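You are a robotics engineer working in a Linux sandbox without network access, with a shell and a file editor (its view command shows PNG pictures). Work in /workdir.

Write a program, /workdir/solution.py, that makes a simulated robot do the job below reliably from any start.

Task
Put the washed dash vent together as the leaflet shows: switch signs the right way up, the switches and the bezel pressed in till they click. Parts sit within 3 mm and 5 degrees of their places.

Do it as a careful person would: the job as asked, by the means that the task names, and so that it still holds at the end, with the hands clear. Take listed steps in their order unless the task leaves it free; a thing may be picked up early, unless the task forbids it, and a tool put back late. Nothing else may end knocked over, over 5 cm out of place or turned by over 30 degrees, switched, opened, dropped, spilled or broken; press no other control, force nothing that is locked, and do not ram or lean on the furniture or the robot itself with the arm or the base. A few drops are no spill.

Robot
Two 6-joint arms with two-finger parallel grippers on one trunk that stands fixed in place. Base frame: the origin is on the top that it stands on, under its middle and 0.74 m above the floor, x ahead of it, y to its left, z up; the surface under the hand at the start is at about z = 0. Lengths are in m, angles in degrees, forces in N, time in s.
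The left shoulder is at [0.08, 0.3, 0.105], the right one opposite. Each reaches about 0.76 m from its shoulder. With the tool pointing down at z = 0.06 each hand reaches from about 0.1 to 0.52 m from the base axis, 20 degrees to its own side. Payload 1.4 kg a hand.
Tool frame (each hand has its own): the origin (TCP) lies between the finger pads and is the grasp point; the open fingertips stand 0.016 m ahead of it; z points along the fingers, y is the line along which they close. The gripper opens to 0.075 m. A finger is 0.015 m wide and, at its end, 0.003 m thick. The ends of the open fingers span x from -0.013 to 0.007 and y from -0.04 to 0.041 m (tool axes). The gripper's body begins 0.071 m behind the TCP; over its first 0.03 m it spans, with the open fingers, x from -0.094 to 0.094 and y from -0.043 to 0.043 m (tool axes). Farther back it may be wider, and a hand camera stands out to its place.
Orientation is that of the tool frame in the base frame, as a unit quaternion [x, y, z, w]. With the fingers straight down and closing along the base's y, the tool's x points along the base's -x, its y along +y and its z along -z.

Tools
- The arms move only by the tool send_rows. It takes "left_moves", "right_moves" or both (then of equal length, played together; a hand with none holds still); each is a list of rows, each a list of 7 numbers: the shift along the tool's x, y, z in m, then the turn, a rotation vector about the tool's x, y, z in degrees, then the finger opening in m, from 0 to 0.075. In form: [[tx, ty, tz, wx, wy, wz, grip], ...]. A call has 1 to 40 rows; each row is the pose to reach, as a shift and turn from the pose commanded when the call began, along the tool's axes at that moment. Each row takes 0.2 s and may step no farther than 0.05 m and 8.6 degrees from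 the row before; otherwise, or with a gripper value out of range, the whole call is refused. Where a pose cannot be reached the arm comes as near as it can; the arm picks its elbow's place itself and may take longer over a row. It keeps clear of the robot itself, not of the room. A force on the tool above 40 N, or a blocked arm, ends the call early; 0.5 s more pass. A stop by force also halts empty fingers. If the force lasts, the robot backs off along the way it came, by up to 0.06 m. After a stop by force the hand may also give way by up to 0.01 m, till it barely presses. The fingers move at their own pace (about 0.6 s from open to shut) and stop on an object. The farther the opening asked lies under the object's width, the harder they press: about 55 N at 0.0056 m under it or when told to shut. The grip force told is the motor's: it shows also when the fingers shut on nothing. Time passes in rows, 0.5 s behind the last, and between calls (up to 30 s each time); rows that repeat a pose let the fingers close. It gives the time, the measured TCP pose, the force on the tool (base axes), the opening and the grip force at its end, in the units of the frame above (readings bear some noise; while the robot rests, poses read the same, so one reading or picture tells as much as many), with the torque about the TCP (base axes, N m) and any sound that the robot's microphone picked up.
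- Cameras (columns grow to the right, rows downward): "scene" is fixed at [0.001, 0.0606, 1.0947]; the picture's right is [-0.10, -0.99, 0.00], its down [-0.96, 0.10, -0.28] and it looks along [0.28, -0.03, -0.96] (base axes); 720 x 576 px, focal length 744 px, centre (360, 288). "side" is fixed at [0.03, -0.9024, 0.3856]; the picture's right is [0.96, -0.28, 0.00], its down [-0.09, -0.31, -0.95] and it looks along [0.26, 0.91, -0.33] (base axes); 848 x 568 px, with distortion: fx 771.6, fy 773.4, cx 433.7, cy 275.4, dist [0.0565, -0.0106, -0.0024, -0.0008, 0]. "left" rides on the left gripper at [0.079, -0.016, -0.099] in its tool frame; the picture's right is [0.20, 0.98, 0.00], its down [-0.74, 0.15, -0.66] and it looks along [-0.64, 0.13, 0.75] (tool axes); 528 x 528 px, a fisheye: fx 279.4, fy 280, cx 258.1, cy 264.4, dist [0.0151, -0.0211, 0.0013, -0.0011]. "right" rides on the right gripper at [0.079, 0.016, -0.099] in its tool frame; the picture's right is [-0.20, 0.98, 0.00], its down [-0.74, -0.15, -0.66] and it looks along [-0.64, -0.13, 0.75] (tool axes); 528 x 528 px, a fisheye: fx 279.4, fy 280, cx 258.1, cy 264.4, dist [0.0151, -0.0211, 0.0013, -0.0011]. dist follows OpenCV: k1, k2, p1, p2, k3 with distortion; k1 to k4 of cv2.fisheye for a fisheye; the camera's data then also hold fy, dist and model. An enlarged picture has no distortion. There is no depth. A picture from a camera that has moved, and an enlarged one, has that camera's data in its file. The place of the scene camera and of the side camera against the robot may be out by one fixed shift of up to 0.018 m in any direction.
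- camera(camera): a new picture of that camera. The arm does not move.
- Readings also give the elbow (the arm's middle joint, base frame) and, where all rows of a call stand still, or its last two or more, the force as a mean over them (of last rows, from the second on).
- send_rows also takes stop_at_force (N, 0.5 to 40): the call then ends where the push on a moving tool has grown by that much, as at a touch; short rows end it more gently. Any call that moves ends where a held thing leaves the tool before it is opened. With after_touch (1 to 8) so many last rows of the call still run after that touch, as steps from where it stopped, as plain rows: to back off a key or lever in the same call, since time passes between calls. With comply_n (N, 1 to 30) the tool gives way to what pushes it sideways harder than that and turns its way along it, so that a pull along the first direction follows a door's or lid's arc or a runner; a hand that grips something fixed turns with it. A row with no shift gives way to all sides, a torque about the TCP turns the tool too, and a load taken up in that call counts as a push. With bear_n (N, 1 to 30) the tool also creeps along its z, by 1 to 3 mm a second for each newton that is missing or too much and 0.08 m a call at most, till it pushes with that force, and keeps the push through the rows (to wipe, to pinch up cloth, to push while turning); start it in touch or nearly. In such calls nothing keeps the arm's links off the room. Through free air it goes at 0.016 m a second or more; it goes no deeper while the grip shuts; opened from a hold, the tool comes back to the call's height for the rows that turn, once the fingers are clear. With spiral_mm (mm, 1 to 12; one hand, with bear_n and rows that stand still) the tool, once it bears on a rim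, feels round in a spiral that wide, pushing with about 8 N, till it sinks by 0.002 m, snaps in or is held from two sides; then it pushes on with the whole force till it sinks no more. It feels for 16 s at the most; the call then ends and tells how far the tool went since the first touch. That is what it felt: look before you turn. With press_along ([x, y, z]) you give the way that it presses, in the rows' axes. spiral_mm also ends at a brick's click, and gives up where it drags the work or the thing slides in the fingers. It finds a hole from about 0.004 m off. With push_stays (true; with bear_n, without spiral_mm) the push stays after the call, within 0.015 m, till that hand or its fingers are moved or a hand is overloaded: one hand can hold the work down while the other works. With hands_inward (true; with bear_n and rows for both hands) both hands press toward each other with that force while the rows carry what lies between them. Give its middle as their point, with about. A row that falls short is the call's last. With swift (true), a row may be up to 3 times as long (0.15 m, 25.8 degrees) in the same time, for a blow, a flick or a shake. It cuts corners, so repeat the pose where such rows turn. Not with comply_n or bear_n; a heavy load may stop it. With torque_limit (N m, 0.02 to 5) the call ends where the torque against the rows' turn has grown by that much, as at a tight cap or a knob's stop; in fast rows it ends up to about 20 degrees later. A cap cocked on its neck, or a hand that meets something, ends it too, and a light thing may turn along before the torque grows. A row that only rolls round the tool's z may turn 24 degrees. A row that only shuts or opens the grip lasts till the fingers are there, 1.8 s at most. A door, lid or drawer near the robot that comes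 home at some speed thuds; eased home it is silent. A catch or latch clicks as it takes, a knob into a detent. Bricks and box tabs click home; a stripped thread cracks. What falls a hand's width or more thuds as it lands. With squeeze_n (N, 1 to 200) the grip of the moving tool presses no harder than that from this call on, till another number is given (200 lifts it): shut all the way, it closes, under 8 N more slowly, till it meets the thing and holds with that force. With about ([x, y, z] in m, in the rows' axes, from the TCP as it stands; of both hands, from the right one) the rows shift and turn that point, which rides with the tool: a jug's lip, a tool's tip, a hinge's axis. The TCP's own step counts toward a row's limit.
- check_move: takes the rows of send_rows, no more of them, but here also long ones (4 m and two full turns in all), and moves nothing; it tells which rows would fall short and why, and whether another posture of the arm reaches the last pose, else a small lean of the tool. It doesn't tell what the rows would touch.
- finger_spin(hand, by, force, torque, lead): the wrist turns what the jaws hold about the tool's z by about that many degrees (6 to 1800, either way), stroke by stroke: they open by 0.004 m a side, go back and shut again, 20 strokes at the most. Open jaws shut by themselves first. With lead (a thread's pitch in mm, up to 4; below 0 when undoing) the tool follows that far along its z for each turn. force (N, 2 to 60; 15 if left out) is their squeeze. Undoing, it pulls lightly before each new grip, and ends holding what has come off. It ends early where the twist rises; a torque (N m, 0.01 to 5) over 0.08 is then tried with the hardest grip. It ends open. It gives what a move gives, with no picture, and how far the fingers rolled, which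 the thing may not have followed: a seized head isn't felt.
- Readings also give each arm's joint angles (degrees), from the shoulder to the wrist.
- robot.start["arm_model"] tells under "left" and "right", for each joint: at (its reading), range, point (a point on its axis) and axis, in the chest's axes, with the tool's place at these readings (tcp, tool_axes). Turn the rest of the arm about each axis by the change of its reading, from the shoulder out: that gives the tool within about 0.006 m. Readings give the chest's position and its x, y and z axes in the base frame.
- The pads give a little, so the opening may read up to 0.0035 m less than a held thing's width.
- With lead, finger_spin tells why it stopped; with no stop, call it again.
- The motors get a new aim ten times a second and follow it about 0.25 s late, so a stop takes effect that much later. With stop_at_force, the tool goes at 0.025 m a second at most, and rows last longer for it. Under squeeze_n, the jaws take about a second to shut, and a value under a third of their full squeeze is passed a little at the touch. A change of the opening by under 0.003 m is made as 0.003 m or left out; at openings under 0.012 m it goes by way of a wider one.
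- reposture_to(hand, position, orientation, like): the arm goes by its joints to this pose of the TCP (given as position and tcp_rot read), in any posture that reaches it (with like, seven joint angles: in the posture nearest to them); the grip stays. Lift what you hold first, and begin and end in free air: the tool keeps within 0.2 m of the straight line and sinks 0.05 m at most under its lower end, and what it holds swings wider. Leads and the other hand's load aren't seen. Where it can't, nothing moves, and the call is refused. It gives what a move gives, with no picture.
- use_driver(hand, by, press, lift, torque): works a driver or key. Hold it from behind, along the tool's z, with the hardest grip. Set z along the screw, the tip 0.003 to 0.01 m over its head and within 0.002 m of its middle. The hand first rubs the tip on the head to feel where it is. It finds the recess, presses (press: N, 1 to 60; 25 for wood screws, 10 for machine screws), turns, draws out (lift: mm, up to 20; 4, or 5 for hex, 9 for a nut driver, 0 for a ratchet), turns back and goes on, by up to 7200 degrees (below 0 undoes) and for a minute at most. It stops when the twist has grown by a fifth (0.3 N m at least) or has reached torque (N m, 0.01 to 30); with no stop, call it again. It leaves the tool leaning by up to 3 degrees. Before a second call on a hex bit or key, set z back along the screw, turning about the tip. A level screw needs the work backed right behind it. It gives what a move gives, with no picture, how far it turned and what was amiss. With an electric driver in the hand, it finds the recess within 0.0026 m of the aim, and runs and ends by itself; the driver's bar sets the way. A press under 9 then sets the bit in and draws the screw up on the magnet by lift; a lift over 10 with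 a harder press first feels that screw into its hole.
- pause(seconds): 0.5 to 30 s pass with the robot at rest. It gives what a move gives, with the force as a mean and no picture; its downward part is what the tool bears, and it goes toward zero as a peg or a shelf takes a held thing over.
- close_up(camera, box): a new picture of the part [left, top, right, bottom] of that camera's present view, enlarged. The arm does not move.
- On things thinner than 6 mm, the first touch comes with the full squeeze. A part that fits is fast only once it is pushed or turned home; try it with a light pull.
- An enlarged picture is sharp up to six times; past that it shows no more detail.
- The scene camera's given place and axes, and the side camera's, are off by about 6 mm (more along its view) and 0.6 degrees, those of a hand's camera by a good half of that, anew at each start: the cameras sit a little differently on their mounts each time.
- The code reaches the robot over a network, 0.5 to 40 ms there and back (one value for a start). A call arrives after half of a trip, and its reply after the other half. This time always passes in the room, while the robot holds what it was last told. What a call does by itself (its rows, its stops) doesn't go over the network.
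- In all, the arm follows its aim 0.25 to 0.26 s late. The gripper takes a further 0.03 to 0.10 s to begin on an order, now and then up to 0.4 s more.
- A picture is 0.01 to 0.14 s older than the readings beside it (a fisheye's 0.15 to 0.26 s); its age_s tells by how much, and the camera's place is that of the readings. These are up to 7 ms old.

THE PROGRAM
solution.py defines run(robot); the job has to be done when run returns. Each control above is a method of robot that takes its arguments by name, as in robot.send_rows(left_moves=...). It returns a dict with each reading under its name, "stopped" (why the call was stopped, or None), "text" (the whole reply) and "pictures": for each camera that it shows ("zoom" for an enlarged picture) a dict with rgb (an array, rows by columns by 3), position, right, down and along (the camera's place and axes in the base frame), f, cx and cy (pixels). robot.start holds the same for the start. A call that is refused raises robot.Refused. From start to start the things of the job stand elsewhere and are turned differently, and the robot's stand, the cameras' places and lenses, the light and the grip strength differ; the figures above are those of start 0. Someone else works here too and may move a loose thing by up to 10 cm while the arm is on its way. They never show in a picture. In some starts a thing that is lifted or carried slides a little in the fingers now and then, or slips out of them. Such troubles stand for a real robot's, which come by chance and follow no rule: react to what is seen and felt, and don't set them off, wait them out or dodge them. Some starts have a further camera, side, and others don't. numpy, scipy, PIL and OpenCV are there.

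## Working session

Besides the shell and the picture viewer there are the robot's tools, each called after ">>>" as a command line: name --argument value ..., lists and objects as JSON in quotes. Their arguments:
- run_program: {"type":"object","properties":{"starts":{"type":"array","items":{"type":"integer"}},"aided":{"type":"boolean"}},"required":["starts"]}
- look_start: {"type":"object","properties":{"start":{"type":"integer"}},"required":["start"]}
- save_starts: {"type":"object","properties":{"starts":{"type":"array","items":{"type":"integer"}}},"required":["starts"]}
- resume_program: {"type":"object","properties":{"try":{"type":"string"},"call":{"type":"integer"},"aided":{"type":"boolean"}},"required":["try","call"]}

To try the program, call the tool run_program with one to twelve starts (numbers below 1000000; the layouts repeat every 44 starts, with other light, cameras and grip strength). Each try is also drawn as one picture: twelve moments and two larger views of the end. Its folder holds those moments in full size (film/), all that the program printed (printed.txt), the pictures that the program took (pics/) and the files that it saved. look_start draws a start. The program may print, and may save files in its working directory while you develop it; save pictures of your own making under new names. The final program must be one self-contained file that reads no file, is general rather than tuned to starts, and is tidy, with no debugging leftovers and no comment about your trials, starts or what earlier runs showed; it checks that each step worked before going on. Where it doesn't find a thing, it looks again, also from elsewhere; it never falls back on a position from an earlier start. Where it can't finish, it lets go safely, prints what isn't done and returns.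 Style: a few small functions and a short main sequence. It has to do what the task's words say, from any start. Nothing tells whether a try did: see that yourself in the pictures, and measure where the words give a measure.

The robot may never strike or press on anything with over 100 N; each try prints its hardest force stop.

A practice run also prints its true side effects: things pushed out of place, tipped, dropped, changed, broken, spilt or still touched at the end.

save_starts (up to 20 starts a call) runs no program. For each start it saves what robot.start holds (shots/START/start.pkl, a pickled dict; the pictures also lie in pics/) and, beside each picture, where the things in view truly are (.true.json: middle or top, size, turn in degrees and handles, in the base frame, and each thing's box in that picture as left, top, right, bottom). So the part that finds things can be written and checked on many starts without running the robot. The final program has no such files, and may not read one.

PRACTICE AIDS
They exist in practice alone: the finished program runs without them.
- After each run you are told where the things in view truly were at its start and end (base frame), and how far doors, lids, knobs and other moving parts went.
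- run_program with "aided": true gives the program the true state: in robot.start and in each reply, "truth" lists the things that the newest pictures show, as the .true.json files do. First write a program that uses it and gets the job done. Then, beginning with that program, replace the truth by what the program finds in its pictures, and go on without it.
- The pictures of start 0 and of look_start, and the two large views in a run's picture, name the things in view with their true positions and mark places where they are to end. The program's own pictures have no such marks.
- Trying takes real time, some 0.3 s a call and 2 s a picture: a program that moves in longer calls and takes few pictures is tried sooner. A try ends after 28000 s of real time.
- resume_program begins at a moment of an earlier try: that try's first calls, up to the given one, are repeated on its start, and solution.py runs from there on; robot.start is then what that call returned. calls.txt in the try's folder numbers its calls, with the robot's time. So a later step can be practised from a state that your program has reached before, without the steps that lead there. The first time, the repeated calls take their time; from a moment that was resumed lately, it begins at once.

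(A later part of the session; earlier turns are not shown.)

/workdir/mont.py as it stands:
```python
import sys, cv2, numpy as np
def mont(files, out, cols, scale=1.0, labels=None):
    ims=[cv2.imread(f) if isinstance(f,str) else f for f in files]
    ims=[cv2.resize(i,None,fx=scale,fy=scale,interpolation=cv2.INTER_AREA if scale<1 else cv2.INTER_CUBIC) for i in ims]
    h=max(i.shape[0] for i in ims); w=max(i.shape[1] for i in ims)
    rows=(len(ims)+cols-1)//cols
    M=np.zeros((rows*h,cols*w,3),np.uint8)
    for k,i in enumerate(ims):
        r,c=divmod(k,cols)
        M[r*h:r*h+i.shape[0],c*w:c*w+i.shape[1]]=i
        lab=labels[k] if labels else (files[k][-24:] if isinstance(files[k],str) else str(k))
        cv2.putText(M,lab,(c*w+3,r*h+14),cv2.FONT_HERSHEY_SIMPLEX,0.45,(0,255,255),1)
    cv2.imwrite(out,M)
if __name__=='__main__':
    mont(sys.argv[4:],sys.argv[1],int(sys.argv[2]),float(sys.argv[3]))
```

```bash
cd /workdir; cat runs/003_start0/printed.txt | cut -c1-420 | sed -e 's/right go //' -e 's/None clock.*//' | head -95; ls runs/003_start0/pics; python3 mont.py v/a.png 2 1 runs/003_start0/pics/00[1-9]*.png
```

```text
/workdir/runs/003_start0 ['.link', 'solution.py', 'printed.txt', 'pics'] ['Refused', 'start']
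[ 0.29 -0.1   0.16] err mm [-0.3 -0.6  1.4] rot [ 0.7  -0.2  -0.33] q [41.2, 17.1, 0.0, 76.4, 85.9, 89.5, -3.4] f [-2.9, -3.8, -2.1] 
clock: 2.4
left_position: [0.3964, 0.2951, 0.1212]
left_tcp_rot: [0.001, 1.0, -0.004, -0.004]
left_ft_force: [-0.8, 0.6, 0.1]
left_moment: [0.01, -0.04, 0.02]
left_opening: 0.075
left_finger_force: 0.1
left_joint angles: [0.6, 24.8, 0.0, 75.2, 80.4, 89.6, 0.5]
left_elbow: [0.1911, 0.299, 0.345]
right_position: [0.2897, -0.1006, 0.1614]
right_tcp_rot: [-0.38, 0.925, 0.005, 0.004]
right_ft_force: [-2.9, -3.8, -2.1]
right_moment: [0.01, 0.0, -0.01]
right_opening: 0.075
right_finger_force: 0.0
right_joint angles: [41.2, 17.1, 0.0, 76.4, 85.9, 89.5, -3.4]
right_elbow: [0.134, -0.236, 0.357]
right joints allow a turn about the tool's z of: [120.0, -120.0]
chest position: [0.0001, -0.0001, 0.105]
chest axes: [[1.0, 0.0, 0.0], [0.0, 1.0, 0.0], [0.0, 0.0, 1.0]]
dict_keys(['stopped', 'text', 'clock', 'left_position', 'left_tcp_rot', 'left_ft_force', 'left_moment', 'left_opening', 'left_finger_force', 'left_joint angles', 'left_elbow', 'right_position', 'right_tcp_rot', 'right_ft_force', 'right_moment', 'right_opening', 'right_finger_force', 'right_joint angles', 'right_elbow', "right joints allow a turn about the tool's z of", 'chest position', 'chest axes', 'pictures'])
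[ 0.29 -0.04  0.12] err mm [-2.2 -3.6  5.6] rot [-0.13  0.45 -0.67] q [49.5, 26.2, 0.0, 72.1, 82.0, 89.7, -9.8] f [-3.8, -2.9, -1.3] 
0.7846701145172119
taken
0.5460915565490723
1.47 times; it has an f, cx and cy of its own {'position': array([ 0.2353, -0.1016,  0.2255]), 'right': array([-0.7389,  0.6738,  0.0023]), 'down': array([0.5127, 0.56  , 0.6509]), 'along': array([ 0.4373,  0.4822, -0.7592]), 'f': 409.6, 'cx': 249.2, 'cy': 421.6, 'age_s': 0.229}
0.5052495002746582
0.44 times; it has an f, cx and cy of its own {'position': array([ 0.2353, -0.1013,  0.2256]), 'right': array([-0.7387,  0.674 ,  0.0021]), 'down': array([0.5126, 0.5597, 0.6512]), 'along': array([ 0.4377,  0.4821, -0.7589]), 'f': 123.1, 'cx': 263.8, 'cy': 263.8, 'age_s': 0.202}
[ 0.29 -0.04  0.12] err mm [-1.7 -2.5  4.8] rot [-0.17  0.3  -0.67] q [49.6, 26.4, 0.0, 72.0, 81.9, 89.9, -9.8] f [-1.7, -3.0, -2.1] 
1.61 times; it has an f, cx and cy of its own {'position': array([ 0.235 , -0.101 ,  0.2252]), 'right': array([-0.7397,  0.6729,  0.    ]), 'down': array([0.5102, 0.5608, 0.6521]), 'along': array([ 0.4388,  0.4824, -0.7582]), 'f': 449.8, 'cx': 249.6, 'cy': 338.1, 'age_s': 0.227}
[ 0.291 -0.04   0.12 ] err mm [-2.7 -2.4  4.8] rot [-0.17  0.3  -0.67] q [49.6, 26.4, 0.0, 72.0, 81.9, 89.9, -9.8] f [-2.7, -3.2, -2.2] 
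[ 0.292 -0.04   0.12 ] err mm [-2.8 -1.7  3.6] rot [-0.02  0.26 -0.67] q [49.6, 26.7, 0.0, 71.9, 81.7, 89.9, -9.8] f [-2.3, -2.7, -2.2] 
[ 0.293 -0.04   0.12 ] err mm [-3.2 -1.9  3.6] rot [-0.02  0.26 -0.51] q [49.5, 26.8, 0.0, 71.8, 81.7, 89.9, -10.0] f [-1.4, -2.2, -2.0] 
[ 0.294 -0.04   0.12 ] err mm [-3.5 -2.   3.5] rot [-0.02  0.26 -0.51] q [49.4, 26.9, 0.0, 71.7, 81.7, 89.9, -10.1] f [-2.0, -2.1, -1.5] 
[ 0.295 -0.04   0.12 ] err mm [-3.7 -1.4  2.4] rot [-0.17  0.3  -0.51] q [49.4, 27.1, 0.0, 71.5, 81.7, 89.9, -10.1] f [-3.5, -2.8, -1.3] 
[ 0.296 -0.04   0.12 ] err mm [-3.9 -1.2  2. ] rot [-0.17  0.3  -0.41] q [49.4, 27.3, 0.0, 71.4, 81.7, 89.9, -10.3] f [-3.3, -2.5, -1.3] 
[ 0.297 -0.04   0.12 ] err mm [-4.2 -0.7  2. ] rot [-0.17  0.3  -0.25] q [49.3, 27.4, 0.0, 71.1, 81.7, 89.9, -10.4] f [-3.6, -2.7, -1.6] 
[ 0.298 -0.04   0.12 ] err mm [-4.7 -1.   2. ] rot [-0.02  0.26 -0.25] q [49.2, 27.4, 0.0, 71.1, 81.7, 89.9, -10.5] f [-1.6, -2.8, -0.8] 
[ 0.297 -0.04   0.12 ] err mm [-3.7 -1.   2. ] rot [-0.02  0.26 -0.25] q [49.2, 27.4, 0.0, 71.1, 81.7, 89.9, -10.5] f [-1.8, -0.8, -0.8] 
[ 0.296 -0.04   0.12 ] err mm [-2.8 -0.9  2. ] rot [-0.02  0.26 -0.25] q [49.3, 27.4, 0.0, 71.1, 81.7, 89.9, -10.5] f [-0.9, -0.8, -0.3] 
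[ 0.295 -0.04   0.12 ] err mm [-1.9 -0.7  2. ] rot [-0.02  0.26 -0.25] q [49.3, 27.4, 0.0, 71.2, 81.6, 89.9, -10.5] f [0.9, 0.7, 0.6] 
[ 0.294 -0.04   0.12 ] err mm [-0.5 -0.6  1.7] rot [-0.02  0.26 -0.25] q [49.3, 27.4, 0.0, 71.2, 81.5, 89.8, -10.5] f [-0.6, -0.8, 0.5] 
[ 0.293 -0.04   0.12 ] err mm [ 0.2 -0.2  1.5] rot [-0.02  0.26 -0.1 ] q [49.3, 27.4, 0.0, 71.3, 81.4, 89.8, -10.5] f [0.9, 1.5, 1.4] 
[ 0.292 -0.04   0.12 ] err mm [ 0.1 -0.4  0.5] rot [-0.02  0.26  0.  ] q [49.4, 27.4, 0.0, 71.6, 81.3, 89.8, -10.5] f [1.1, 1.0, 1.0] 
[ 0.291 -0.04   0.12 ] err mm [ 0.5 -0.6 -0.1] rot [-0.23  0.4   0.  ] q [49.5, 27.4, 0.0, 71.8, 81.3, 89.8, -10.5] f [1.2, 2.2, 2.0] 
[ 0.29 -0.04  0.12] err mm [ 0.8 -1.1 -2.3] rot [-0.44  0.54  0.  ] q [49.5, 27.3, 0.0, 72.4, 81.0, 89.8, -10.5] f [3.1, 2.6, 1.2] 
[ 0.289 -0.04   0.12 ] err mm [ 1.7 -1.1 -2.3] rot [-0.44  0.54  0.  ] q [49.5, 27.3, 0.0, 72.4, 81.0, 89.8, -10.5] f [2.7, 3.0, 1.0] 
[ 0.288 -0.04   0.12 ] err mm [ 1.3 -0.6 -3.2] rot [-0.5   0.64  0.  ] q [49.7, 27.3, 0.0, 72.6, 80.9, 89.8, -10.3] f [2.7, 2.8, 1.7] 
[ 0.288 -0.039  0.12 ] err mm [ 1.1 -1.5 -3.1] rot [-0.5   0.64  0.  ] q [49.8, 27.3, 0.0, 72.6, 80.9, 89.8, -10.3] f [0.5, 0.0, 0.3] 
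[ 0.288 -0.038  0.12 ] err mm [ 0.4 -1.8 -3. ] rot [-0.5   0.64  0.1 ] q [49.9, 27.3, 0.0, 72.6, 80.9, 89.8, -10.2] f [-0.5, -2.0, -0.8] 
[ 0.288 -0.037  0.12 ] err mm [-0.2 -1.6 -2.4] rot [-0.34  0.6   0.  ] q [50.1, 27.3, 0.0, 72.4, 81.0, 89.8, -9.9] f [-0.8, -2.0, -1.5] 
[ 0.288 -0.036  0.12 ] err mm [-0.2 -2.5 -2.4] rot [-0.34  0.6   0.  ] q [50.1, 27.3, 0.0, 72.4, 80.9, 89.8, -9.9] f [-1.3, -1.6, -0.7] 
[ 0.288 -0.035  0.12 ] err mm [ 0.4 -1.6 -0.9] rot [-0.02  0.26  0.  ] q [50.2, 27.3, 0.0, 72.0, 80.9, 89.8, -9.8] f [0.2, -0.8, 0.5] 
[ 0.288 -0.034  0.12 ] err mm [-0.2 -2.1 -1. ] rot [-0.02  0.26  0.  ] q [50.3, 27.3, 0.0, 71.9, 80.9, 89.8, -9.7] f [-1.6, -2.6, -1.3] 
[ 0.288 -0.033  0.12 ] err mm [ 0.3 -2.5 -0.3] rot [0.04 0.16 0.  ] q [50.3, 27.4, 0.0, 71.7, 81.0, 89.8, -9.7] f [-2.4, -3.4, -2.3] 
[ 0.288 -0.032  0.12 ] err mm [ 1.  -2.3  1. ] rot [ 0.31 -0.08  0.  ] q [50.3, 27.5, 0.0, 71.2, 81.1, 89.8, -9.7] f [-1.5, -4.0, -0.9] 
[ 0.288 -0.033  0.12 ] err mm [ 1.  -1.3  1.1] rot [ 0.31 -0.08  0.  ] q [50.3, 27.5, 0.0, 71.2, 81.0, 89.8, -9.7] f [-1.3, -3.2, -1.1] 
[ 0.288 -0.034  0.12 ] err mm [ 1.  -0.3  1.1] rot [ 0.31 -0.08  0.  ] q [50.3, 27.5, 0.0, 71.2, 81.0, 89.8, -9.7] f [-2.2, -2.0, -1.3] 
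[ 0.288 -0.035  0.12 ] err mm [1.8 0.2 1.2] rot [ 0.47 -0.13 -0.1 ] q [50.2, 27.4, 0.0, 71.3, 81.0, 89.8, -9.7] f [2.7, 1.4, 1.0] 
[ 0.288 -0.036  0.12 ] err mm [1.4 1.4 1.1] rot [ 0.31 -0.08  0.  ] q [50.3, 27.4, 0.0, 71.3, 81.0, 89.8, -9.7] f [0.9, 0.5, 0.1] 
[ 0.288 -0.037  0.12 ] err mm [1.2 1.5 0.5] rot [ 0.2   0.11 -0.1 ] q [50.2, 27.4, 0.0, 71.5, 81.0, 89.8, -9.7] f [0.9, 0.7, 0.8] 
[ 0.288 -0.038  0.12 ] err mm [ 0.3  0.7 -1.5] rot [-0.17  0.3  -0.16] q [50.1, 27.4, 0.0, 72.0, 81.0, 89.8, -9.7] f [1.3, 2.8, 0.9] 
[ 0.288 -0.039  0.12 ] err mm [ 0.2  1.7 -1.5] rot [-0.17  0.3  -0.16] q [50.1, 27.4, 0.0, 72.0, 81.0, 89.8, -9.7] f [1.9, 2.6, 0.3] 
[ 0.288 -0.04   0.12 ] err mm [ 0.5  2.3 -1.5] rot [-0.17  0.3  -0.16] q [50.1, 27.4, 0.0, 72.0, 81.0, 89.8, -9.7] f [2.8, 2.5, 1.2] 
[ 0.288 -0.041  0.12 ] err mm [-0.7  1.4 -3. ] rot [-0.5   0.64 -0.25] q [50.0, 27.2, 0.0, 72.7, 80.9, 89.8, -9.7] f [1.6, 3.1, 1.1] 
[ 0.288 -0.042  0.12 ] err mm [-1.4  1.2 -2.8] rot [-0.66  0.68 -0.25] q [50.0, 27.0, 0.0, 73.0, 80.9, 89.8, -9.8] f [2.4, 3.5, 1.2] 
[ 0.288 -0.042  0.121] err mm [-1.2  1.  -3.7] rot [-0.66  0.68 -0.25] q [49.9, 27.0, 0.0, 73.0, 81.0, 89.8, -9.8] f [1.4, 3.0, 0.5] 
[ 0.288 -0.042  0.122] err mm [-1.3  0.9 -4.3] rot [-0.66  0.68 -0.25] q [50.0, 26.9, 0.0, 73.0, 81.0, 89.8, -9.8] f [1.0, 2.2, 0.2] 
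[ 0.288 -0.042  0.123] err mm [-1.3  0.8 -5.3] rot [-0.66  0.68 -0.25] q [49.9, 26.9, 0.0, 73.0, 81.0, 89.8, -9.8] f [1.6, 1.7, -1.3] 
[ 0.288 -0.042  0.124] err mm [-1.2  0.3 -6.2] rot [-0.66  0.68 -0.25] q [49.9, 26.9, 0.0, 73.0, 81.1, 89.8, -9.9] f [-0.6, 0.0, -1.5] 
[ 0.288 -0.042  0.125] err mm [-0.8  1.  -5.1] rot [-0.5   0.64 -0.16] q [49.9, 26.9, 0.0, 72.5, 81.3, 89.8, -9.9] f [-1.7, -1.4, -1.9] 
[ 0.288 -0.042  0.126] err mm [-1.1  1.  -5.4] rot [-0.44  0.54 -0.1 ] q [50.0, 26.9, 0.0, 72.3, 81.5, 89.8, -9.9] f [0.1, -0.8, -0.7] 
[ 0.288 -0.042  0.127] err mm [-0.9  1.3 -5.1] rot [-0.34  0.6  -0.16] q [49.9, 26.9, 0.0, 72.0, 81.7, 89.8, -9.9] f [-1.0, -1.5, -1.6] 
[ 0.288 -0.042  0.128] err mm [-1.3  0.8 -5.9] rot [-0.5   0.64 -0.25] q [49.9, 26.9, 0.0, 72.0, 81.9, 89.8, -9.9] f [-0.1, 0.5, -1.7] 
[ 0.288 -0.042  0.127] err mm [-1.   0.8 -4.8] rot [-0.5   0.64 -0.16] q [49.9, 26.9, 0.0, 72.0, 81.9, 89.8, -9.9] f [-0.4, -0.8, -1.5] 
[ 0.288 -0.042  0.126] err mm [-1.   0.9 -3.8] rot [-0.5   0.64 -0.16] q [49.9, 26.9, 0.0, 72.0, 81.8, 89.8, -9.9] f [-0.6, -0.3, -0.6] 
[ 0.288 -0.042  0.125] err mm [-0.8  1.1 -3. ] rot [-0.34  0.6  -0.16] q [49.9, 26.9, 0.0, 72.0, 81.7, 89.8, -9.9] f [1.8, 2.3, 0.4] 
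[ 0.288 -0.042  0.124] err mm [-0.9  1.1 -1.9] rot [-0.34  0.6  -0.16] q [49.9, 26.9, 0.0, 72.0, 81.8, 89.8, -9.9] f [0.6, 0.9, -0.8] 
[ 0.288 -0.042  0.123] err mm [-0.8  1.3 -1.2] rot [-0.34  0.6  -0.16] q [49.9, 26.9, 0.0, 72.1, 81.6, 89.8, -9.9] f [2.0, 2.0, 1.6] 
[ 0.288 -0.042  0.122] err mm [-1.3  0.8 -2. ] rot [-0.5   0.64 -0.25] q [50.0, 26.8, 0.0, 72.6, 81.4, 89.8, -9.9] f [2.0, 2.5, 1.8] 
[ 0.288 -0.042  0.121] err mm [-1.8  0.8 -2.5] rot [-0.66  0.68 -0.1 ] q [50.0, 26.8, 0.0, 72.9, 81.2, 89.8, -9.9] f [2.1, 2.7, 0.7] 
[ 0.288 -0.042  0.12 ] err mm [-2.3 -0.3 -3.2] rot [-0.66  0.68 -0.25] q [50.0, 26.6, 0.0, 73.6, 80.7, 89.8, -9.9] f [1.8, 3.2, 1.1] 
[ 0.288 -0.042  0.119] err mm [-2.  -0.3 -2.6] rot [-0.66  0.68 -0.25] q [49.9, 26.6, 0.0, 73.7, 80.6, 89.8, -9.9] f [2.6, 3.2, 1.4] 
[ 0.288 -0.042  0.118] err mm [-1.6 -0.5 -1.6] rot [-0.66  0.68 -0.25] q [49.9, 26.6, 0.0, 73.7, 80.6, 89.8, -9.9] f [1.8, 1.9, 1.2] 
right hand would fall short: row 1 (row 1: joint 6 at its end (1 is at the shoulder); short by 0.001 m and 34.0 degrees; no clear posture reaches the last pose from here)
clock: 58.3
left_position: [0.3965, 0.2953, 0.1212]
left_tcp_rot: [0.0, 1.0, -0.004, -0.003]
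left_ft_force: [1.4, -0.1, 0.8]
left_mean force: [-0.12, -0.27, 0.06]
left_moment: [0.05, 0.0, -0.01]
left_opening: 0.075
left_finger_force: 0.0
000_left.json
000_left.png
000_right.json
000_right.png
000_scene.json
000_scene.png
000_side.json
000_side.png
003_right.json
003_right.png
004_zoom.json
004_zoom.png
005_zoom.json
005_zoom.png
008_zoom.json
008_zoom.png
```

View /workdir/v/a.png

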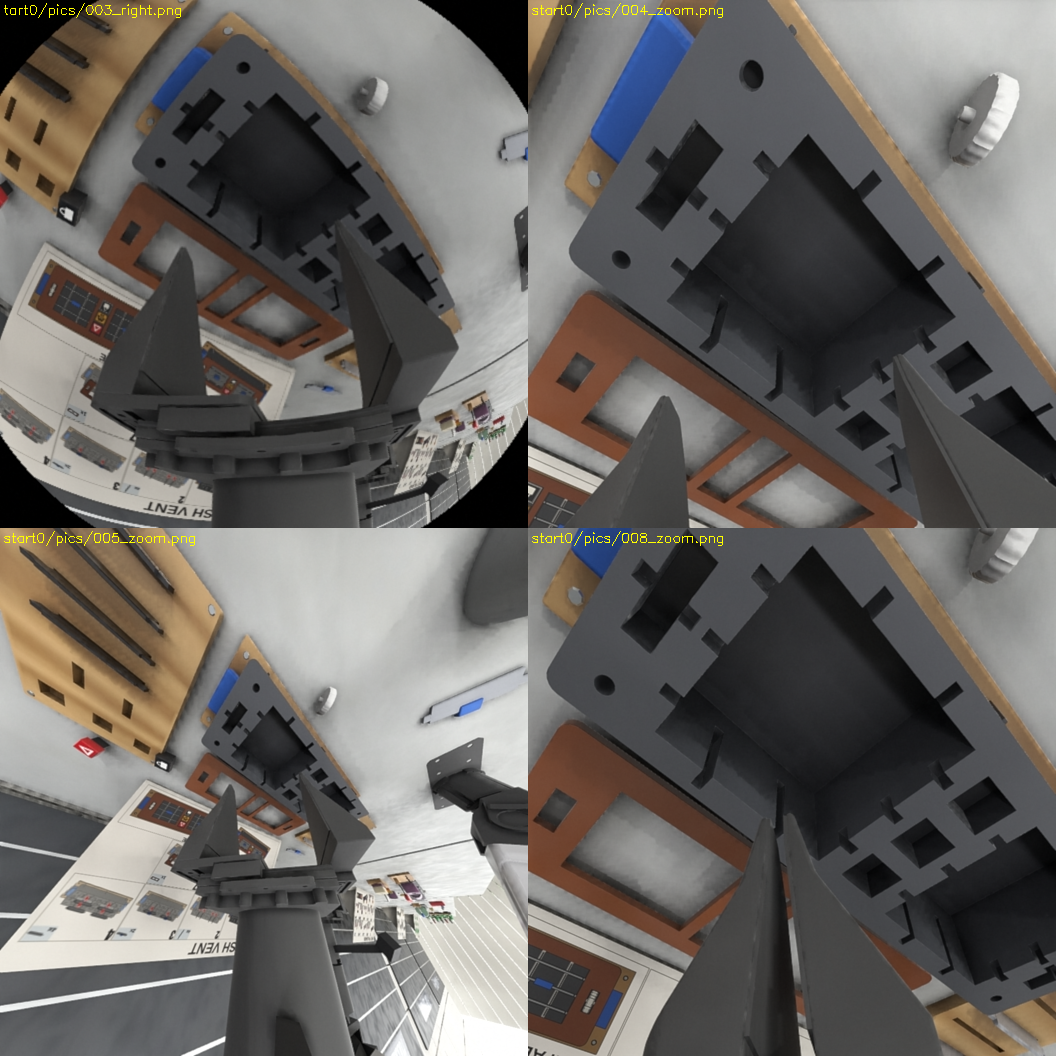

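```bash
cd /workdir; cat > base0.py <<'EOF'
import pickle, time, os, json
import numpy as np, cv2
from scipy.spatial.transform import Rotation as Rot
def down(yaw):
    return Rot.from_euler('z',yaw,degrees=True).as_matrix()@np.diag([-1.,1,-1])
def rot(ax,a): return Rot.from_euler(ax,a,degrees=True).as_matrix()
def project(c,P):
    P=np.atleast_2d(P)-c['position']; X=P@np.array([c['right'],c['down'],c['along']]).T
    if c.get('model')=='fisheye':
        r=np.hypot(X[:,0],X[:,1])+1e-12; th=np.arctan2(r,X[:,2]); k=c['dist']
        d=th*(1+k[0]*th**2+k[1]*th**4+k[2]*th**6+k[3]*th**8)
        return np.c_[c['cx']+c['f']*d*X[:,0]/r, c['cy']+c['fy']*d*X[:,1]/r]
    return np.c_[c['cx']+c['f']*X[:,0]/X[:,2], c['cy']+c.get('fy',c['f'])*X[:,1]/X[:,2]]
class Arm:
    def __init__(s,robot,side):
        s.r=robot; s.side=side; s.read(robot.start); s.cp=s.p.copy(); s.cR=s.R.copy(); s.g=0.075
        c=robot.start['pictures'][side]; s.cam=dict(c)
        s.cam_p=s.R.T@(np.array(c['position'])-s.p); s.cam_R=s.R.T@np.array([c['right'],c['down'],c['along']]).T
    def read(s,d):
        s.p=np.array(d[s.side+'_position']); s.R=Rot.from_quat(d[s.side+'_tcp_rot']).as_matrix(); s.q=d[s.side+'_joint angles']; s.f=d[s.side+'_ft_force']
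    def go(s,p,R,g=None,step=0.03,hold=1,**kw):
        g=s.g if g is None else g
        dp=s.cR.T@(np.array(p)-s.cp); w=Rot.from_matrix(s.cR.T@R).as_rotvec(degrees=True)
        n=int(max(1,np.ceil(np.linalg.norm(dp)/step),np.ceil(np.linalg.norm(w)/8)))
        rows=[[*(dp*k/n),*(w*k/n),g] for k in range(1,n+1)]
        rows+=[rows[-1]]*hold
        t=time.time()
        d=s.r.send_rows(**{s.side+'_moves':[[float(x) for x in r] for r in rows]},**kw)
        s.cp=np.array(p,float); s.cR=R; s.g=g; s.read(d)
        print(s.side,'go',np.round(p,4),'err mm',np.round((s.p-s.cp)*1000,1),'rot',np.round(Rot.from_matrix(s.R@s.cR.T).as_rotvec(degrees=True),2),'q',s.q,'f',s.f,d['stopped'],'clock',d['clock'],'wall %.2f'%(time.time()-t))
        return d
    def zoom(s,P,half):
        c=dict(s.cam); M=s.R@s.cam_R; c.update(position=s.p+s.R@s.cam_p,right=M[:,0],down=M[:,1],along=M[:,2])
        u=project(c,P)[0]; h=half/np.linalg.norm(np.array(P)-c['position'])*280
        h=max(h,44); u=np.clip(u,h,528-h)
        return s.r.close_up(camera=s.side,box=[int(u[0]-h),int(u[1]-h),int(u[0]+h),int(u[1]+h)])
def scene_zoom(robot,P,w=120,cam='scene'):
    c=robot.start['pictures'][cam]; u=project(c,P)[0]; H,W=c['rgb'].shape[:2]; h=w*H/W
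    u=np.clip(u,[w/2,h/2],[W-w/2,H-h/2])
    return robot.close_up(camera=cam,box=[int(u[0]-w/2),int(u[1]-h/2),int(u[0]+w/2),int(u[1]+h/2)])
EOF
cat base0.py > solution.py; cat >> solution.py <<'EOF'
def run(robot):
    R=Arm(robot,'right'); L=Arm(robot,'left')
    L.go([0.2,0.55,0.15],down(60)); R.go([0.2,-0.55,0.15],down(-60))
    for P in ([.28,.12,.05],[.28,.03,.05],[.28,-.06,.05],[.42,.14,.01],[.42,.0,.01],[.29,.305,.01],[.38,.305,.01],[.27,-.245,.01],[.40,-.245,.01]):
        scene_zoom(robot,P)
    scene_zoom(robot,[.3,.03,0.02],w=480)
    for P in ([.28,-.1,.03],[.28,-.245,.01],[.42,-.1,.01]):
        scene_zoom(robot,P,140,'side')
EOF
```

```text
(no output)
```

>>> run_program --starts '[8,0]'

```text
start 8: the program ran to its end; ended at 6 s after 15 calls; force stops 0; side effects: none; picture: runs/004_start8/film.png
truly, at the start (base frame, m): short vane middle [0.24, -0.245, 0.016], turned -90.0 degrees; short vane middle [0.272, -0.245, 0.016], turned -90.0 degrees; short vane middle [0.304, -0.245, 0.016], turned -90.0 degrees; short vane middle [0.336, -0.245, 0.016], turned -90.0 degrees; long vane middle [0.25, 0.305, 0.017], turned -90.0 degrees; long vane middle [0.282, 0.305, 0.017], turned -90.0 degrees; long vane middle [0.346, 0.305, 0.017], turned -90.0 degrees; long vane middle [0.41, 0.305, 0.017], turned -90.0 degrees; slider vane middle [0.449, 0.405, 0.004], turned 121.0 degrees; slider vane middle [0.147, 0.183, 0.004], turned -150.0 degrees; vent thumbwheel middle [0.478, -0.279, 0.015], turned -68.0 degrees; vent thumbwheel middle [0.215, -0.154, 0.011], turned -87.0 degrees; hazard switch middle [0.495, -0.157, 0.014], turned -62.0 degrees; demister switch middle [0.569, -0.291, 0.014], turned 89.0 degrees; lock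 switch middle [0.369, -0.152, 0.014], turned 82.0 degrees; vent bezel middle [0.408, 0.08, 0.009], turned -88.0 degrees
truly, at the end (base frame, m): short vane middle [0.24, -0.245, 0.016], turned -90.0 degrees; short vane middle [0.272, -0.245, 0.016], turned -90.0 degrees; short vane middle [0.304, -0.245, 0.016], turned -90.0 degrees; short vane middle [0.336, -0.245, 0.016], turned -90.0 degrees; long vane middle [0.25, 0.305, 0.017], turned -90.0 degrees; long vane middle [0.282, 0.305, 0.017], turned -90.0 degrees; long vane middle [0.346, 0.305, 0.017], turned -90.0 degrees; long vane middle [0.41, 0.305, 0.017], turned -90.0 degrees; slider vane middle [0.449, 0.405, 0.004], turned 121.0 degrees; slider vane middle [0.147, 0.183, 0.004], turned -150.0 degrees; vent thumbwheel middle [0.478, -0.279, 0.015], turned -68.0 degrees; vent thumbwheel middle [0.215, -0.154, 0.011], turned -87.0 degrees; hazard switch middle [0.495, -0.157, 0.014], turned -62.0 degrees; demister switch middle [0.569, -0.291, 0.014], turned 89.0 degrees; lock switch middle [0.369, -0.152, 0.014], turned 82.0 degrees; vent bezel middle [0.408, 0.08, 0.009], turned -88.0 degrees
left go [0.2  0.55 0.15] err mm [0.2 0.  0.2] rot [0.24 0.27 0.  ] q [-60.5, 13.0, 0.0, 84.3, 82.6, 90.3, -0.4] f [-0.9, -4.0, -1.9] None clock 3.0 wall 1.28
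right go [ 0.2  -0.55  0.15] err mm [-1.7  4.7 -0.8] rot [-0.26  0.02 -0.1 ] q [-60.4, 11.8, 0.0, 86.0, 82.0, 90.1, -0.3] f [-1.0, 3.1, -1.9] None clock 5.9 wall 1.21

start 0: the program ran to its end; ended at 7 s after 15 calls; force stops 0; side effects: none; picture: runs/004_start0/film.png
truly, at the start (base frame, m): short vane middle [0.24, -0.245, 0.016], turned -90.0 degrees; short vane middle [0.272, -0.245, 0.016], turned -90.0 degrees; short vane middle [0.304, -0.245, 0.016], turned -90.0 degrees; short vane middle [0.336, -0.245, 0.016], turned -90.0 degrees; long vane middle [0.25, 0.305, 0.017], turned -90.0 degrees; long vane middle [0.282, 0.305, 0.017], turned -90.0 degrees; long vane middle [0.346, 0.305, 0.017], turned -90.0 degrees; long vane middle [0.41, 0.305, 0.017], turned -90.0 degrees; slider vane middle [0.045, 0.116, 0.004], turned 163.0 degrees; slider vane middle [0.512, 0.361, 0.004], turned -80.0 degrees; vent thumbwheel middle [0.184, -0.027, 0.015], turned -65.0 degrees; vent thumbwheel middle [0.125, -0.254, 0.015], turned -21.0 degrees; hazard switch middle [0.491, -0.252, 0.014], turned 159.0 degrees; demister switch middle [0.302, -0.417, 0.014], turned 41.0 degrees; lock switch middle [0.431, -0.153, 0.014], turned -171.0 degrees; vent bezel middle [0.412, 0.044, 0.009], turned -89.0 degrees
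truly, at the end (base frame, m): short vane middle [0.24, -0.245, 0.016], turned -90.0 degrees; short vane middle [0.272, -0.245, 0.016], turned -90.0 degrees; short vane middle [0.304, -0.245, 0.016], turned -90.0 degrees; short vane middle [0.336, -0.245, 0.016], turned -90.0 degrees; long vane middle [0.25, 0.305, 0.017], turned -90.0 degrees; long vane middle [0.282, 0.305, 0.017], turned -90.0 degrees; long vane middle [0.346, 0.305, 0.017], turned -90.0 degrees; long vane middle [0.41, 0.305, 0.017], turned -90.0 degrees; slider vane middle [0.045, 0.116, 0.004], turned 163.0 degrees; slider vane middle [0.512, 0.361, 0.004], turned -80.0 degrees; vent thumbwheel middle [0.184, -0.027, 0.015], turned -65.0 degrees; vent thumbwheel middle [0.125, -0.254, 0.015], turned -21.0 degrees; hazard switch middle [0.491, -0.252, 0.014], turned 159.0 degrees; demister switch middle [0.302, -0.417, 0.014], turned 41.0 degrees; lock switch middle [0.431, -0.153, 0.014], turned -171.0 degrees; vent bezel middle [0.412, 0.044, 0.009], turned -89.0 degrees
left go [0.2  0.55 0.15] err mm [-0.9 -1.   1.9] rot [0.26 0.02 0.1 ] q [-60.6, 12.7, 0.0, 84.3, 82.8, 90.1, -0.5] f [-1.4, -4.5, -3.5] None clock 3.0 wall 1.34
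right go [ 0.2  -0.55  0.15] err mm [ 1.5  1.8 -0.7] rot [-0.41 -0.03 -0.1 ] q [-60.2, 12.5, 0.0, 85.1, 82.0, 90.2, -0.1] f [-1.7, 2.9, -1.8] None clock 5.9 wall 1.30
```

```bash
cd /workdir; cat > dev.py <<'EOF'
import json, glob, numpy as np, cv2
from base0 import project
def load(path):
    c=json.load(open(path.replace('.png','.json')))
    for k in ('position','right','down','along'): c[k]=np.array(c[k],float)
    c['rgb']=cv2.imread(path)[:,:,::-1].copy(); return c
def rectify(c,x0,x1,y0,y1,z,res,gain=1.0,grid=0.01):
    # picture: columns along -y, rows along -x
    ys=np.arange(y1,y0,-res); xs=np.arange(x1,x0,-res)
    Y,X=np.meshgrid(ys,xs); P=np.c_[X.ravel(),Y.ravel(),np.full(X.size,z)]
    u=project(c,P).reshape(*X.shape,2).astype(np.float32)-0.5
    im=cv2.remap(c['rgb'][:,:,::-1],u[...,0],u[...,1],cv2.INTER_CUBIC)
    im=(255*np.clip(im/255.*gain,0,1)).astype(np.uint8)
    if grid:
        for y in np.arange(np.ceil(y0/grid)*grid,y1,grid):
            k=int(round((y1-y)/res)); im[:6,min(k,im.shape[1]-1)]=(0,255,255); cv2.putText(im,'%d'%round(y*1000),(k-10,18),0,0.35,(0,255,255),1)
        for x in np.arange(np.ceil(x0/grid)*grid,x1,grid):
            k=int(round((x1-x)/res)); im[min(k,im.shape[0]-1),:6]=(0,255,255); cv2.putText(im,'%d'%round(x*1000),(8,k+4),0,0.35,(0,255,255),1)
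    return im
EOF
python3 mont.py v/a.png 2 1 runs/004_start8/pics/00[3-6]_zoom.png;  python3 mont.py v/b.png 2 1 runs/004_start8/pics/{008,009,010,011}_zoom.png; python3 mont.py v/c.png 2 1 runs/004_start0/pics/{012,013,014,015}_zoom.png
```

```text
(no output)
```

View /workdir/v/a.png

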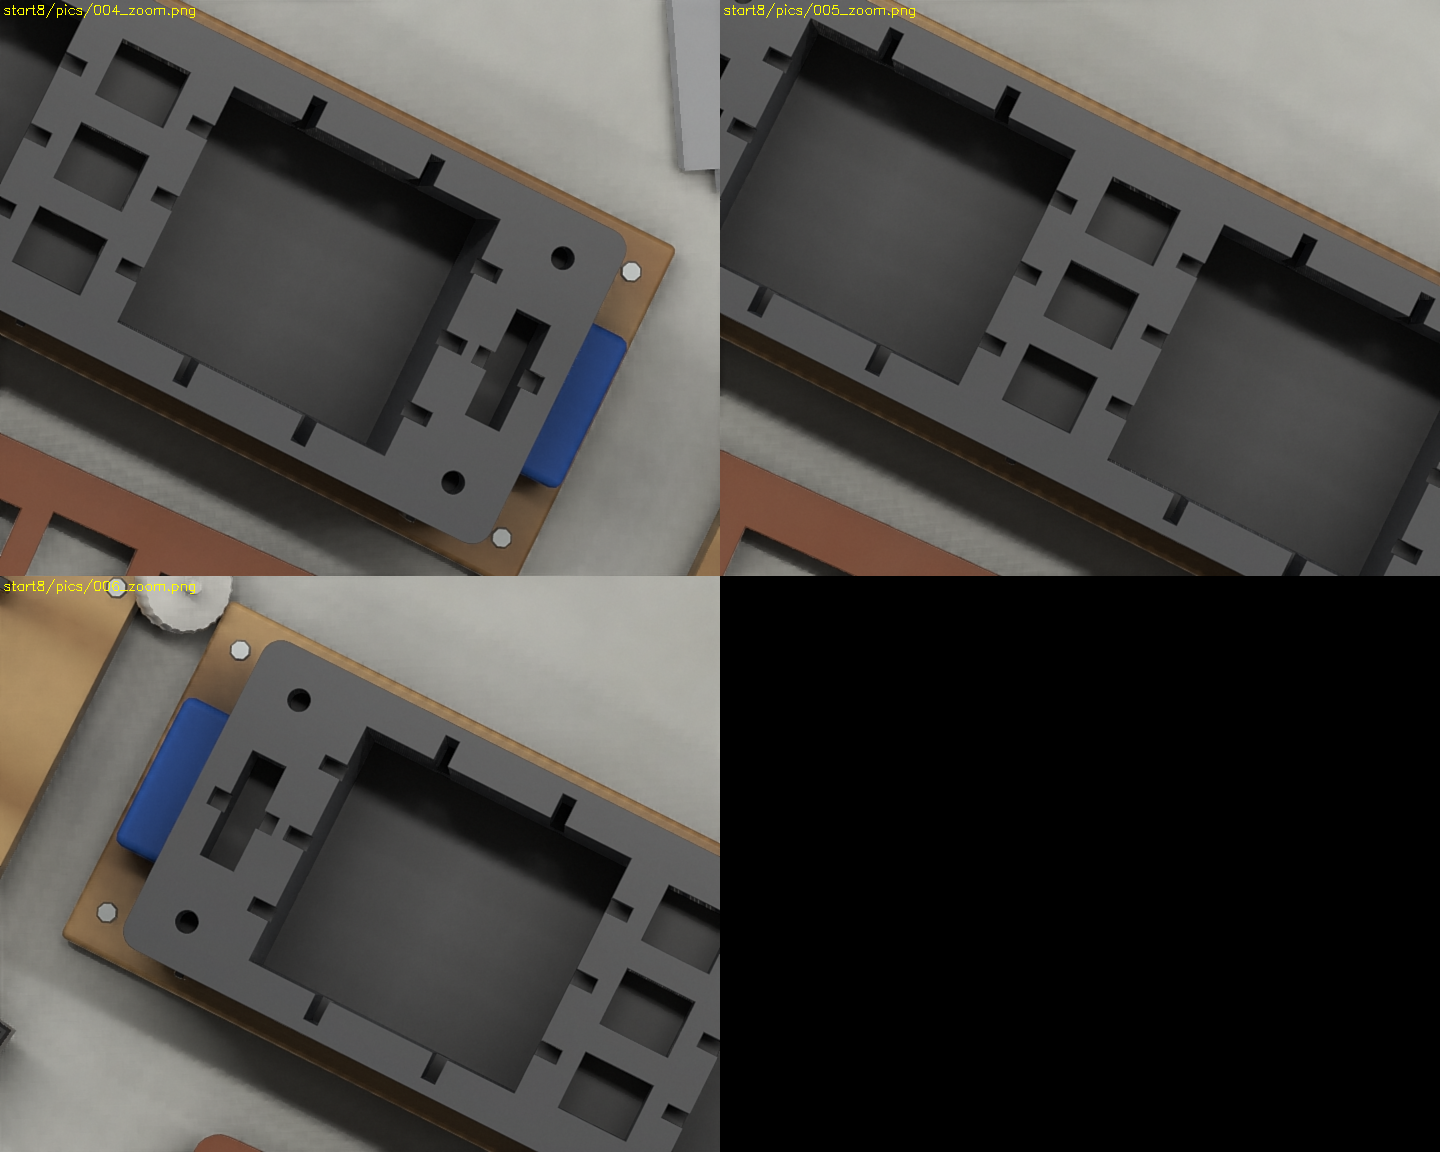

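View /workdir/v/b.png

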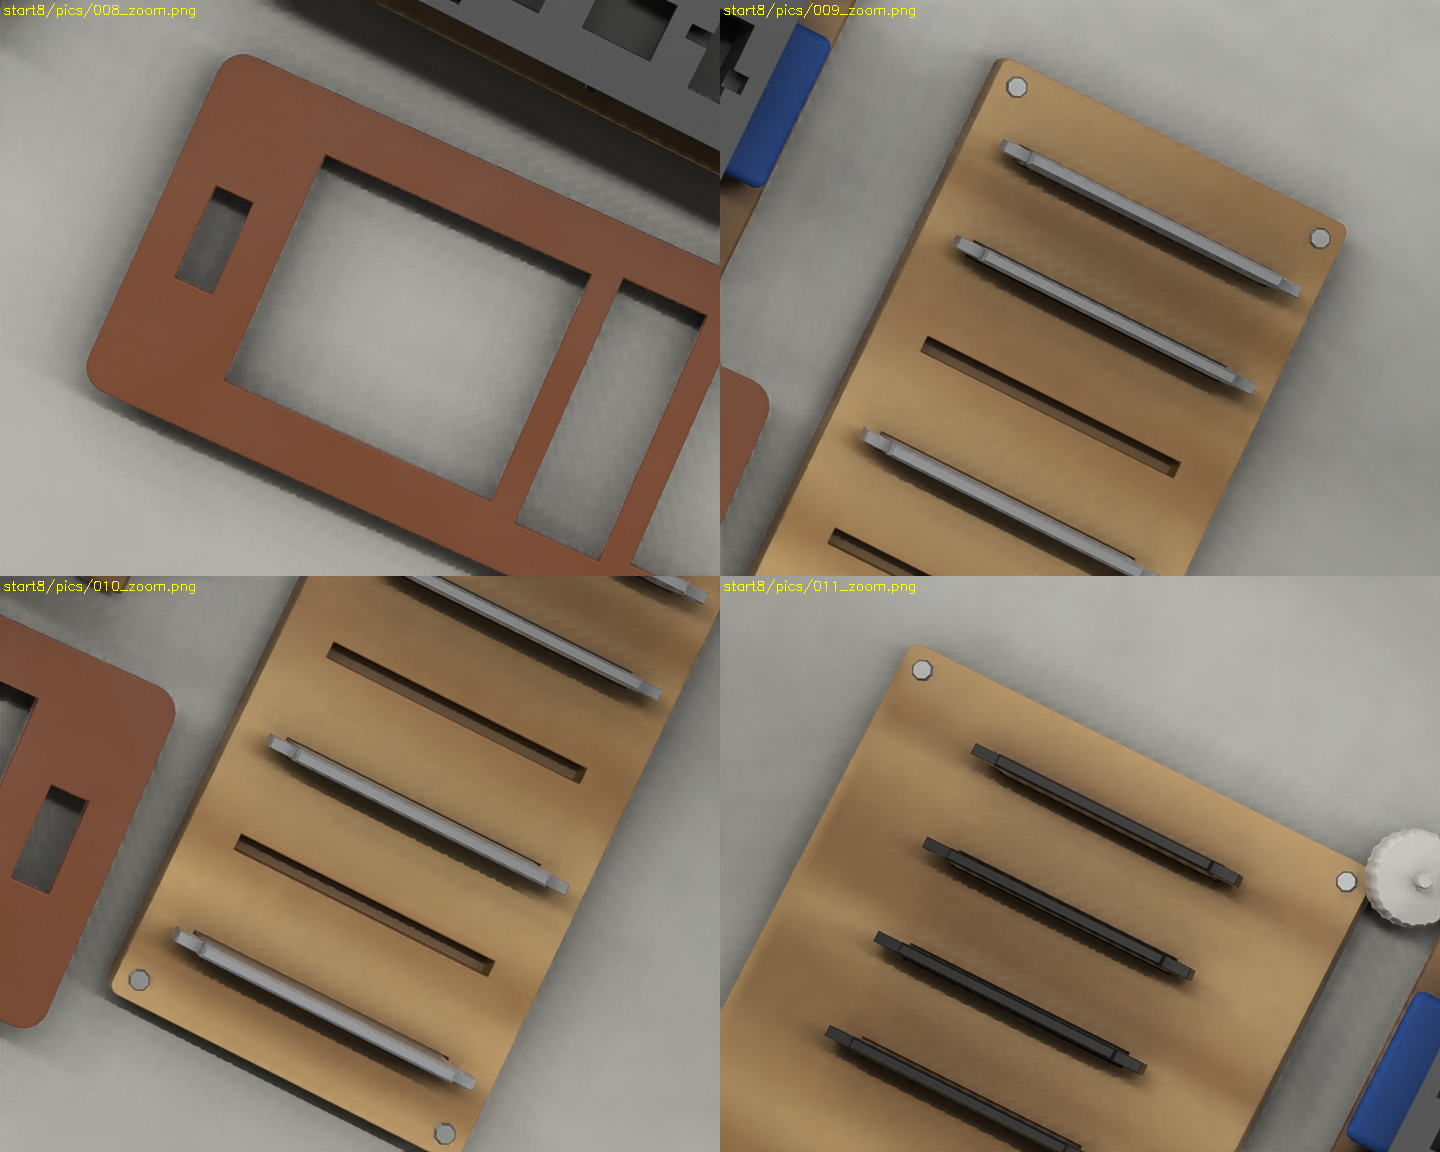

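View /workdir/v/c.png

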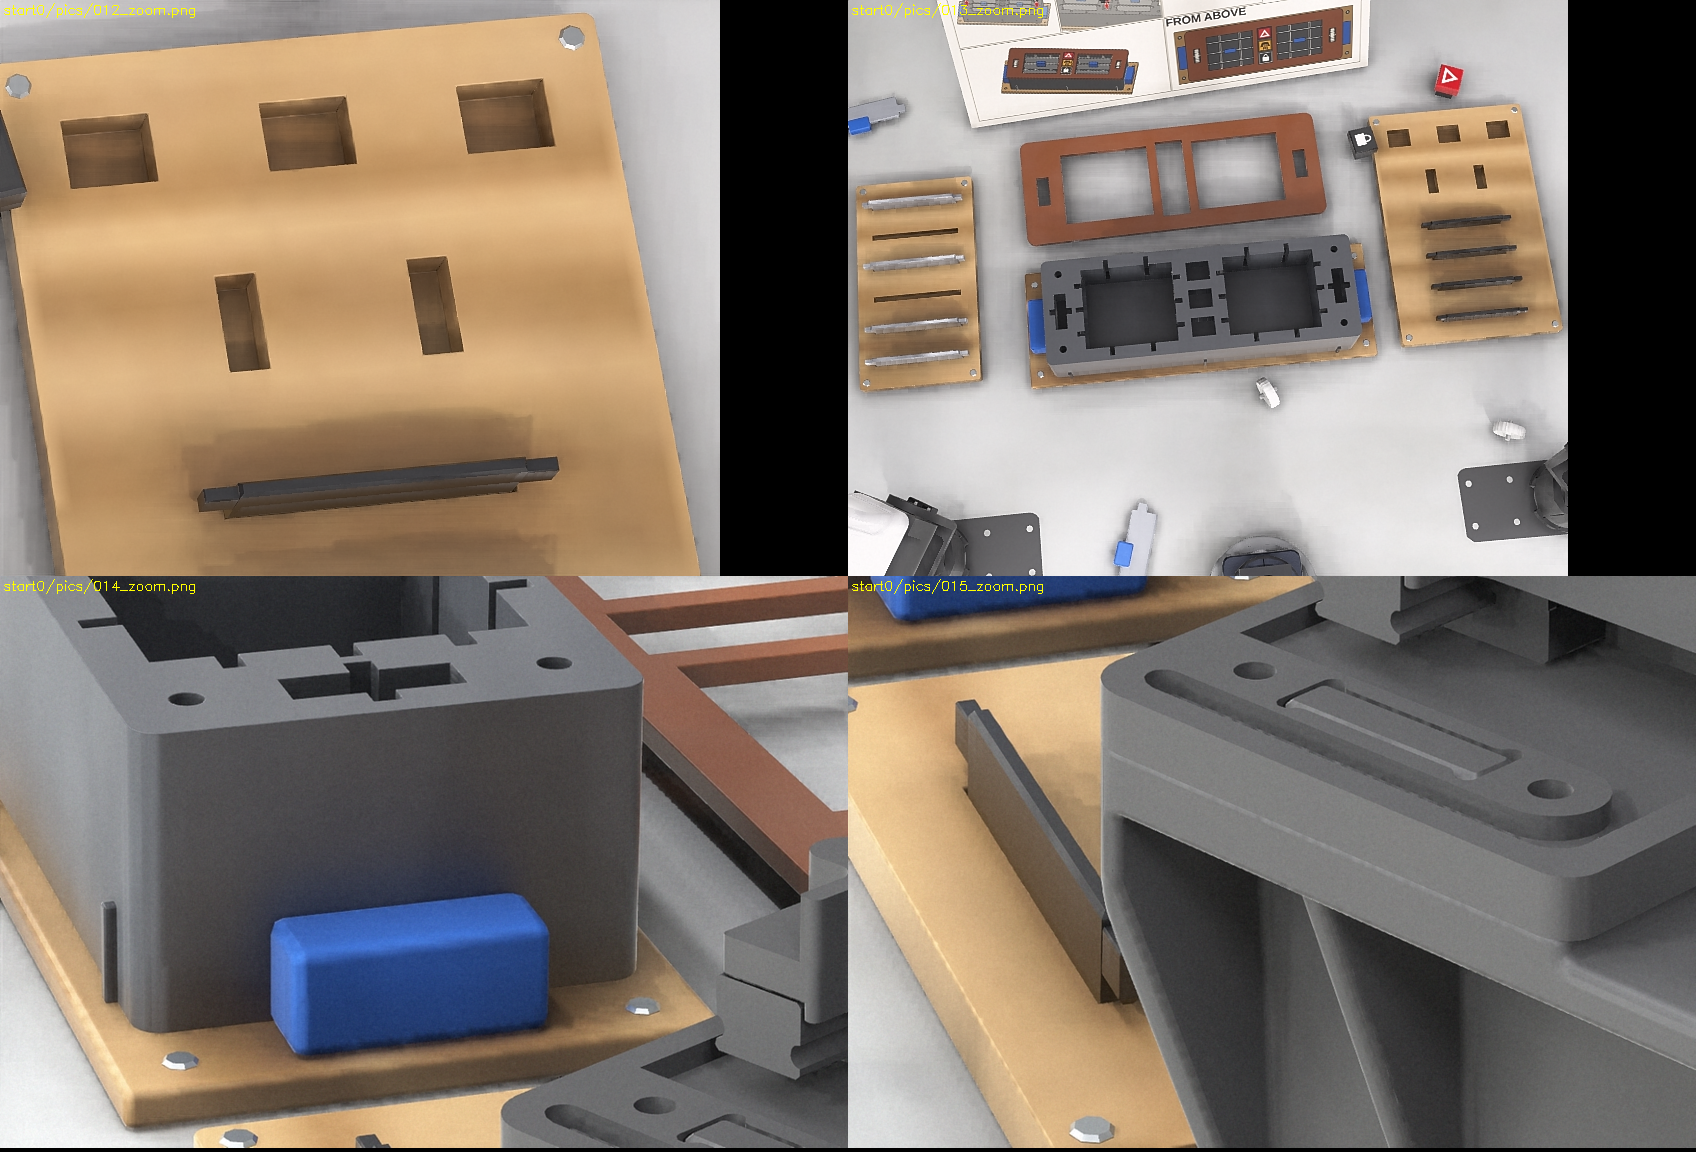

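```bash
cd /workdir; cat base0.py > solution.py; cat >> solution.py <<'EOF'
def run(robot):
    R=Arm(robot,'right'); L=Arm(robot,'left')
    # slider lying
    for yaw in (10,-70,100):
        L.go([0.512,0.361,0.05],down(yaw)); L.zoom([0.512,0.361,0.004],0.065)
    L.go([0.42,0.305,0.08],down(0)); L.go([0.44,0.305,0.06],down(0)); L.zoom([0.41,0.305,0.02],0.06)
    L.go([0.26,0.305,0.06],down(0)); L.zoom([0.25,0.305,0.02],0.06)
    L.go([0.3,0.3,0.15],down(0))
    R.go([0.25,-0.245,0.1],down(0)); R.go([0.25,-0.245,0.06],down(0)); R.zoom([0.24,-0.245,0.02],0.06)
    R.go([0.19,-0.1,0.12],down(60))
    for yaw in (-25,25,115):
        R.go([0.184,-0.027,0.085],down(yaw)); R.zoom([0.184,-0.027,0.015],0.03)
    R.go([0.3,-0.417,0.12],down(0))
    for yaw in (41,-49):
        R.go([0.302,-0.417,0.05],down(yaw)); R.zoom([0.302,-0.417,0.014],0.03)
    R.go([0.33,-0.417,0.06],down(0)@rot('y',-0)); R.go([0.36,-0.417,0.035],rot('y',-30)@down(0)); R.zoom([0.302,-0.417,0.014],0.03)
    R.go([0.3,-0.35,0.15],down(0))
    # the fingers seen by the other hand
    R.go([0.33,-0.0,0.2],down(0),g=0.03); L.go([0.33,0.2,0.2],down(-90)); L.go([0.33,0.12,0.22],rot('x',-45)@down(-90)); L.zoom([0.33,0,0.22],0.07)
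    R.go([0.33,-0.0,0.2],down(90),g=0.03); L.zoom([0.33,0,0.22],0.07)
    for g in (0.075,0.04,0.02,0.0):
        R.go([0.33,-0.0,0.2],down(90),g=g,hold=4); R.zoom(R.p,0.05); print(g, robot.pause(seconds=.5)['right_opening'])
EOF
```

```text
(no output)
```

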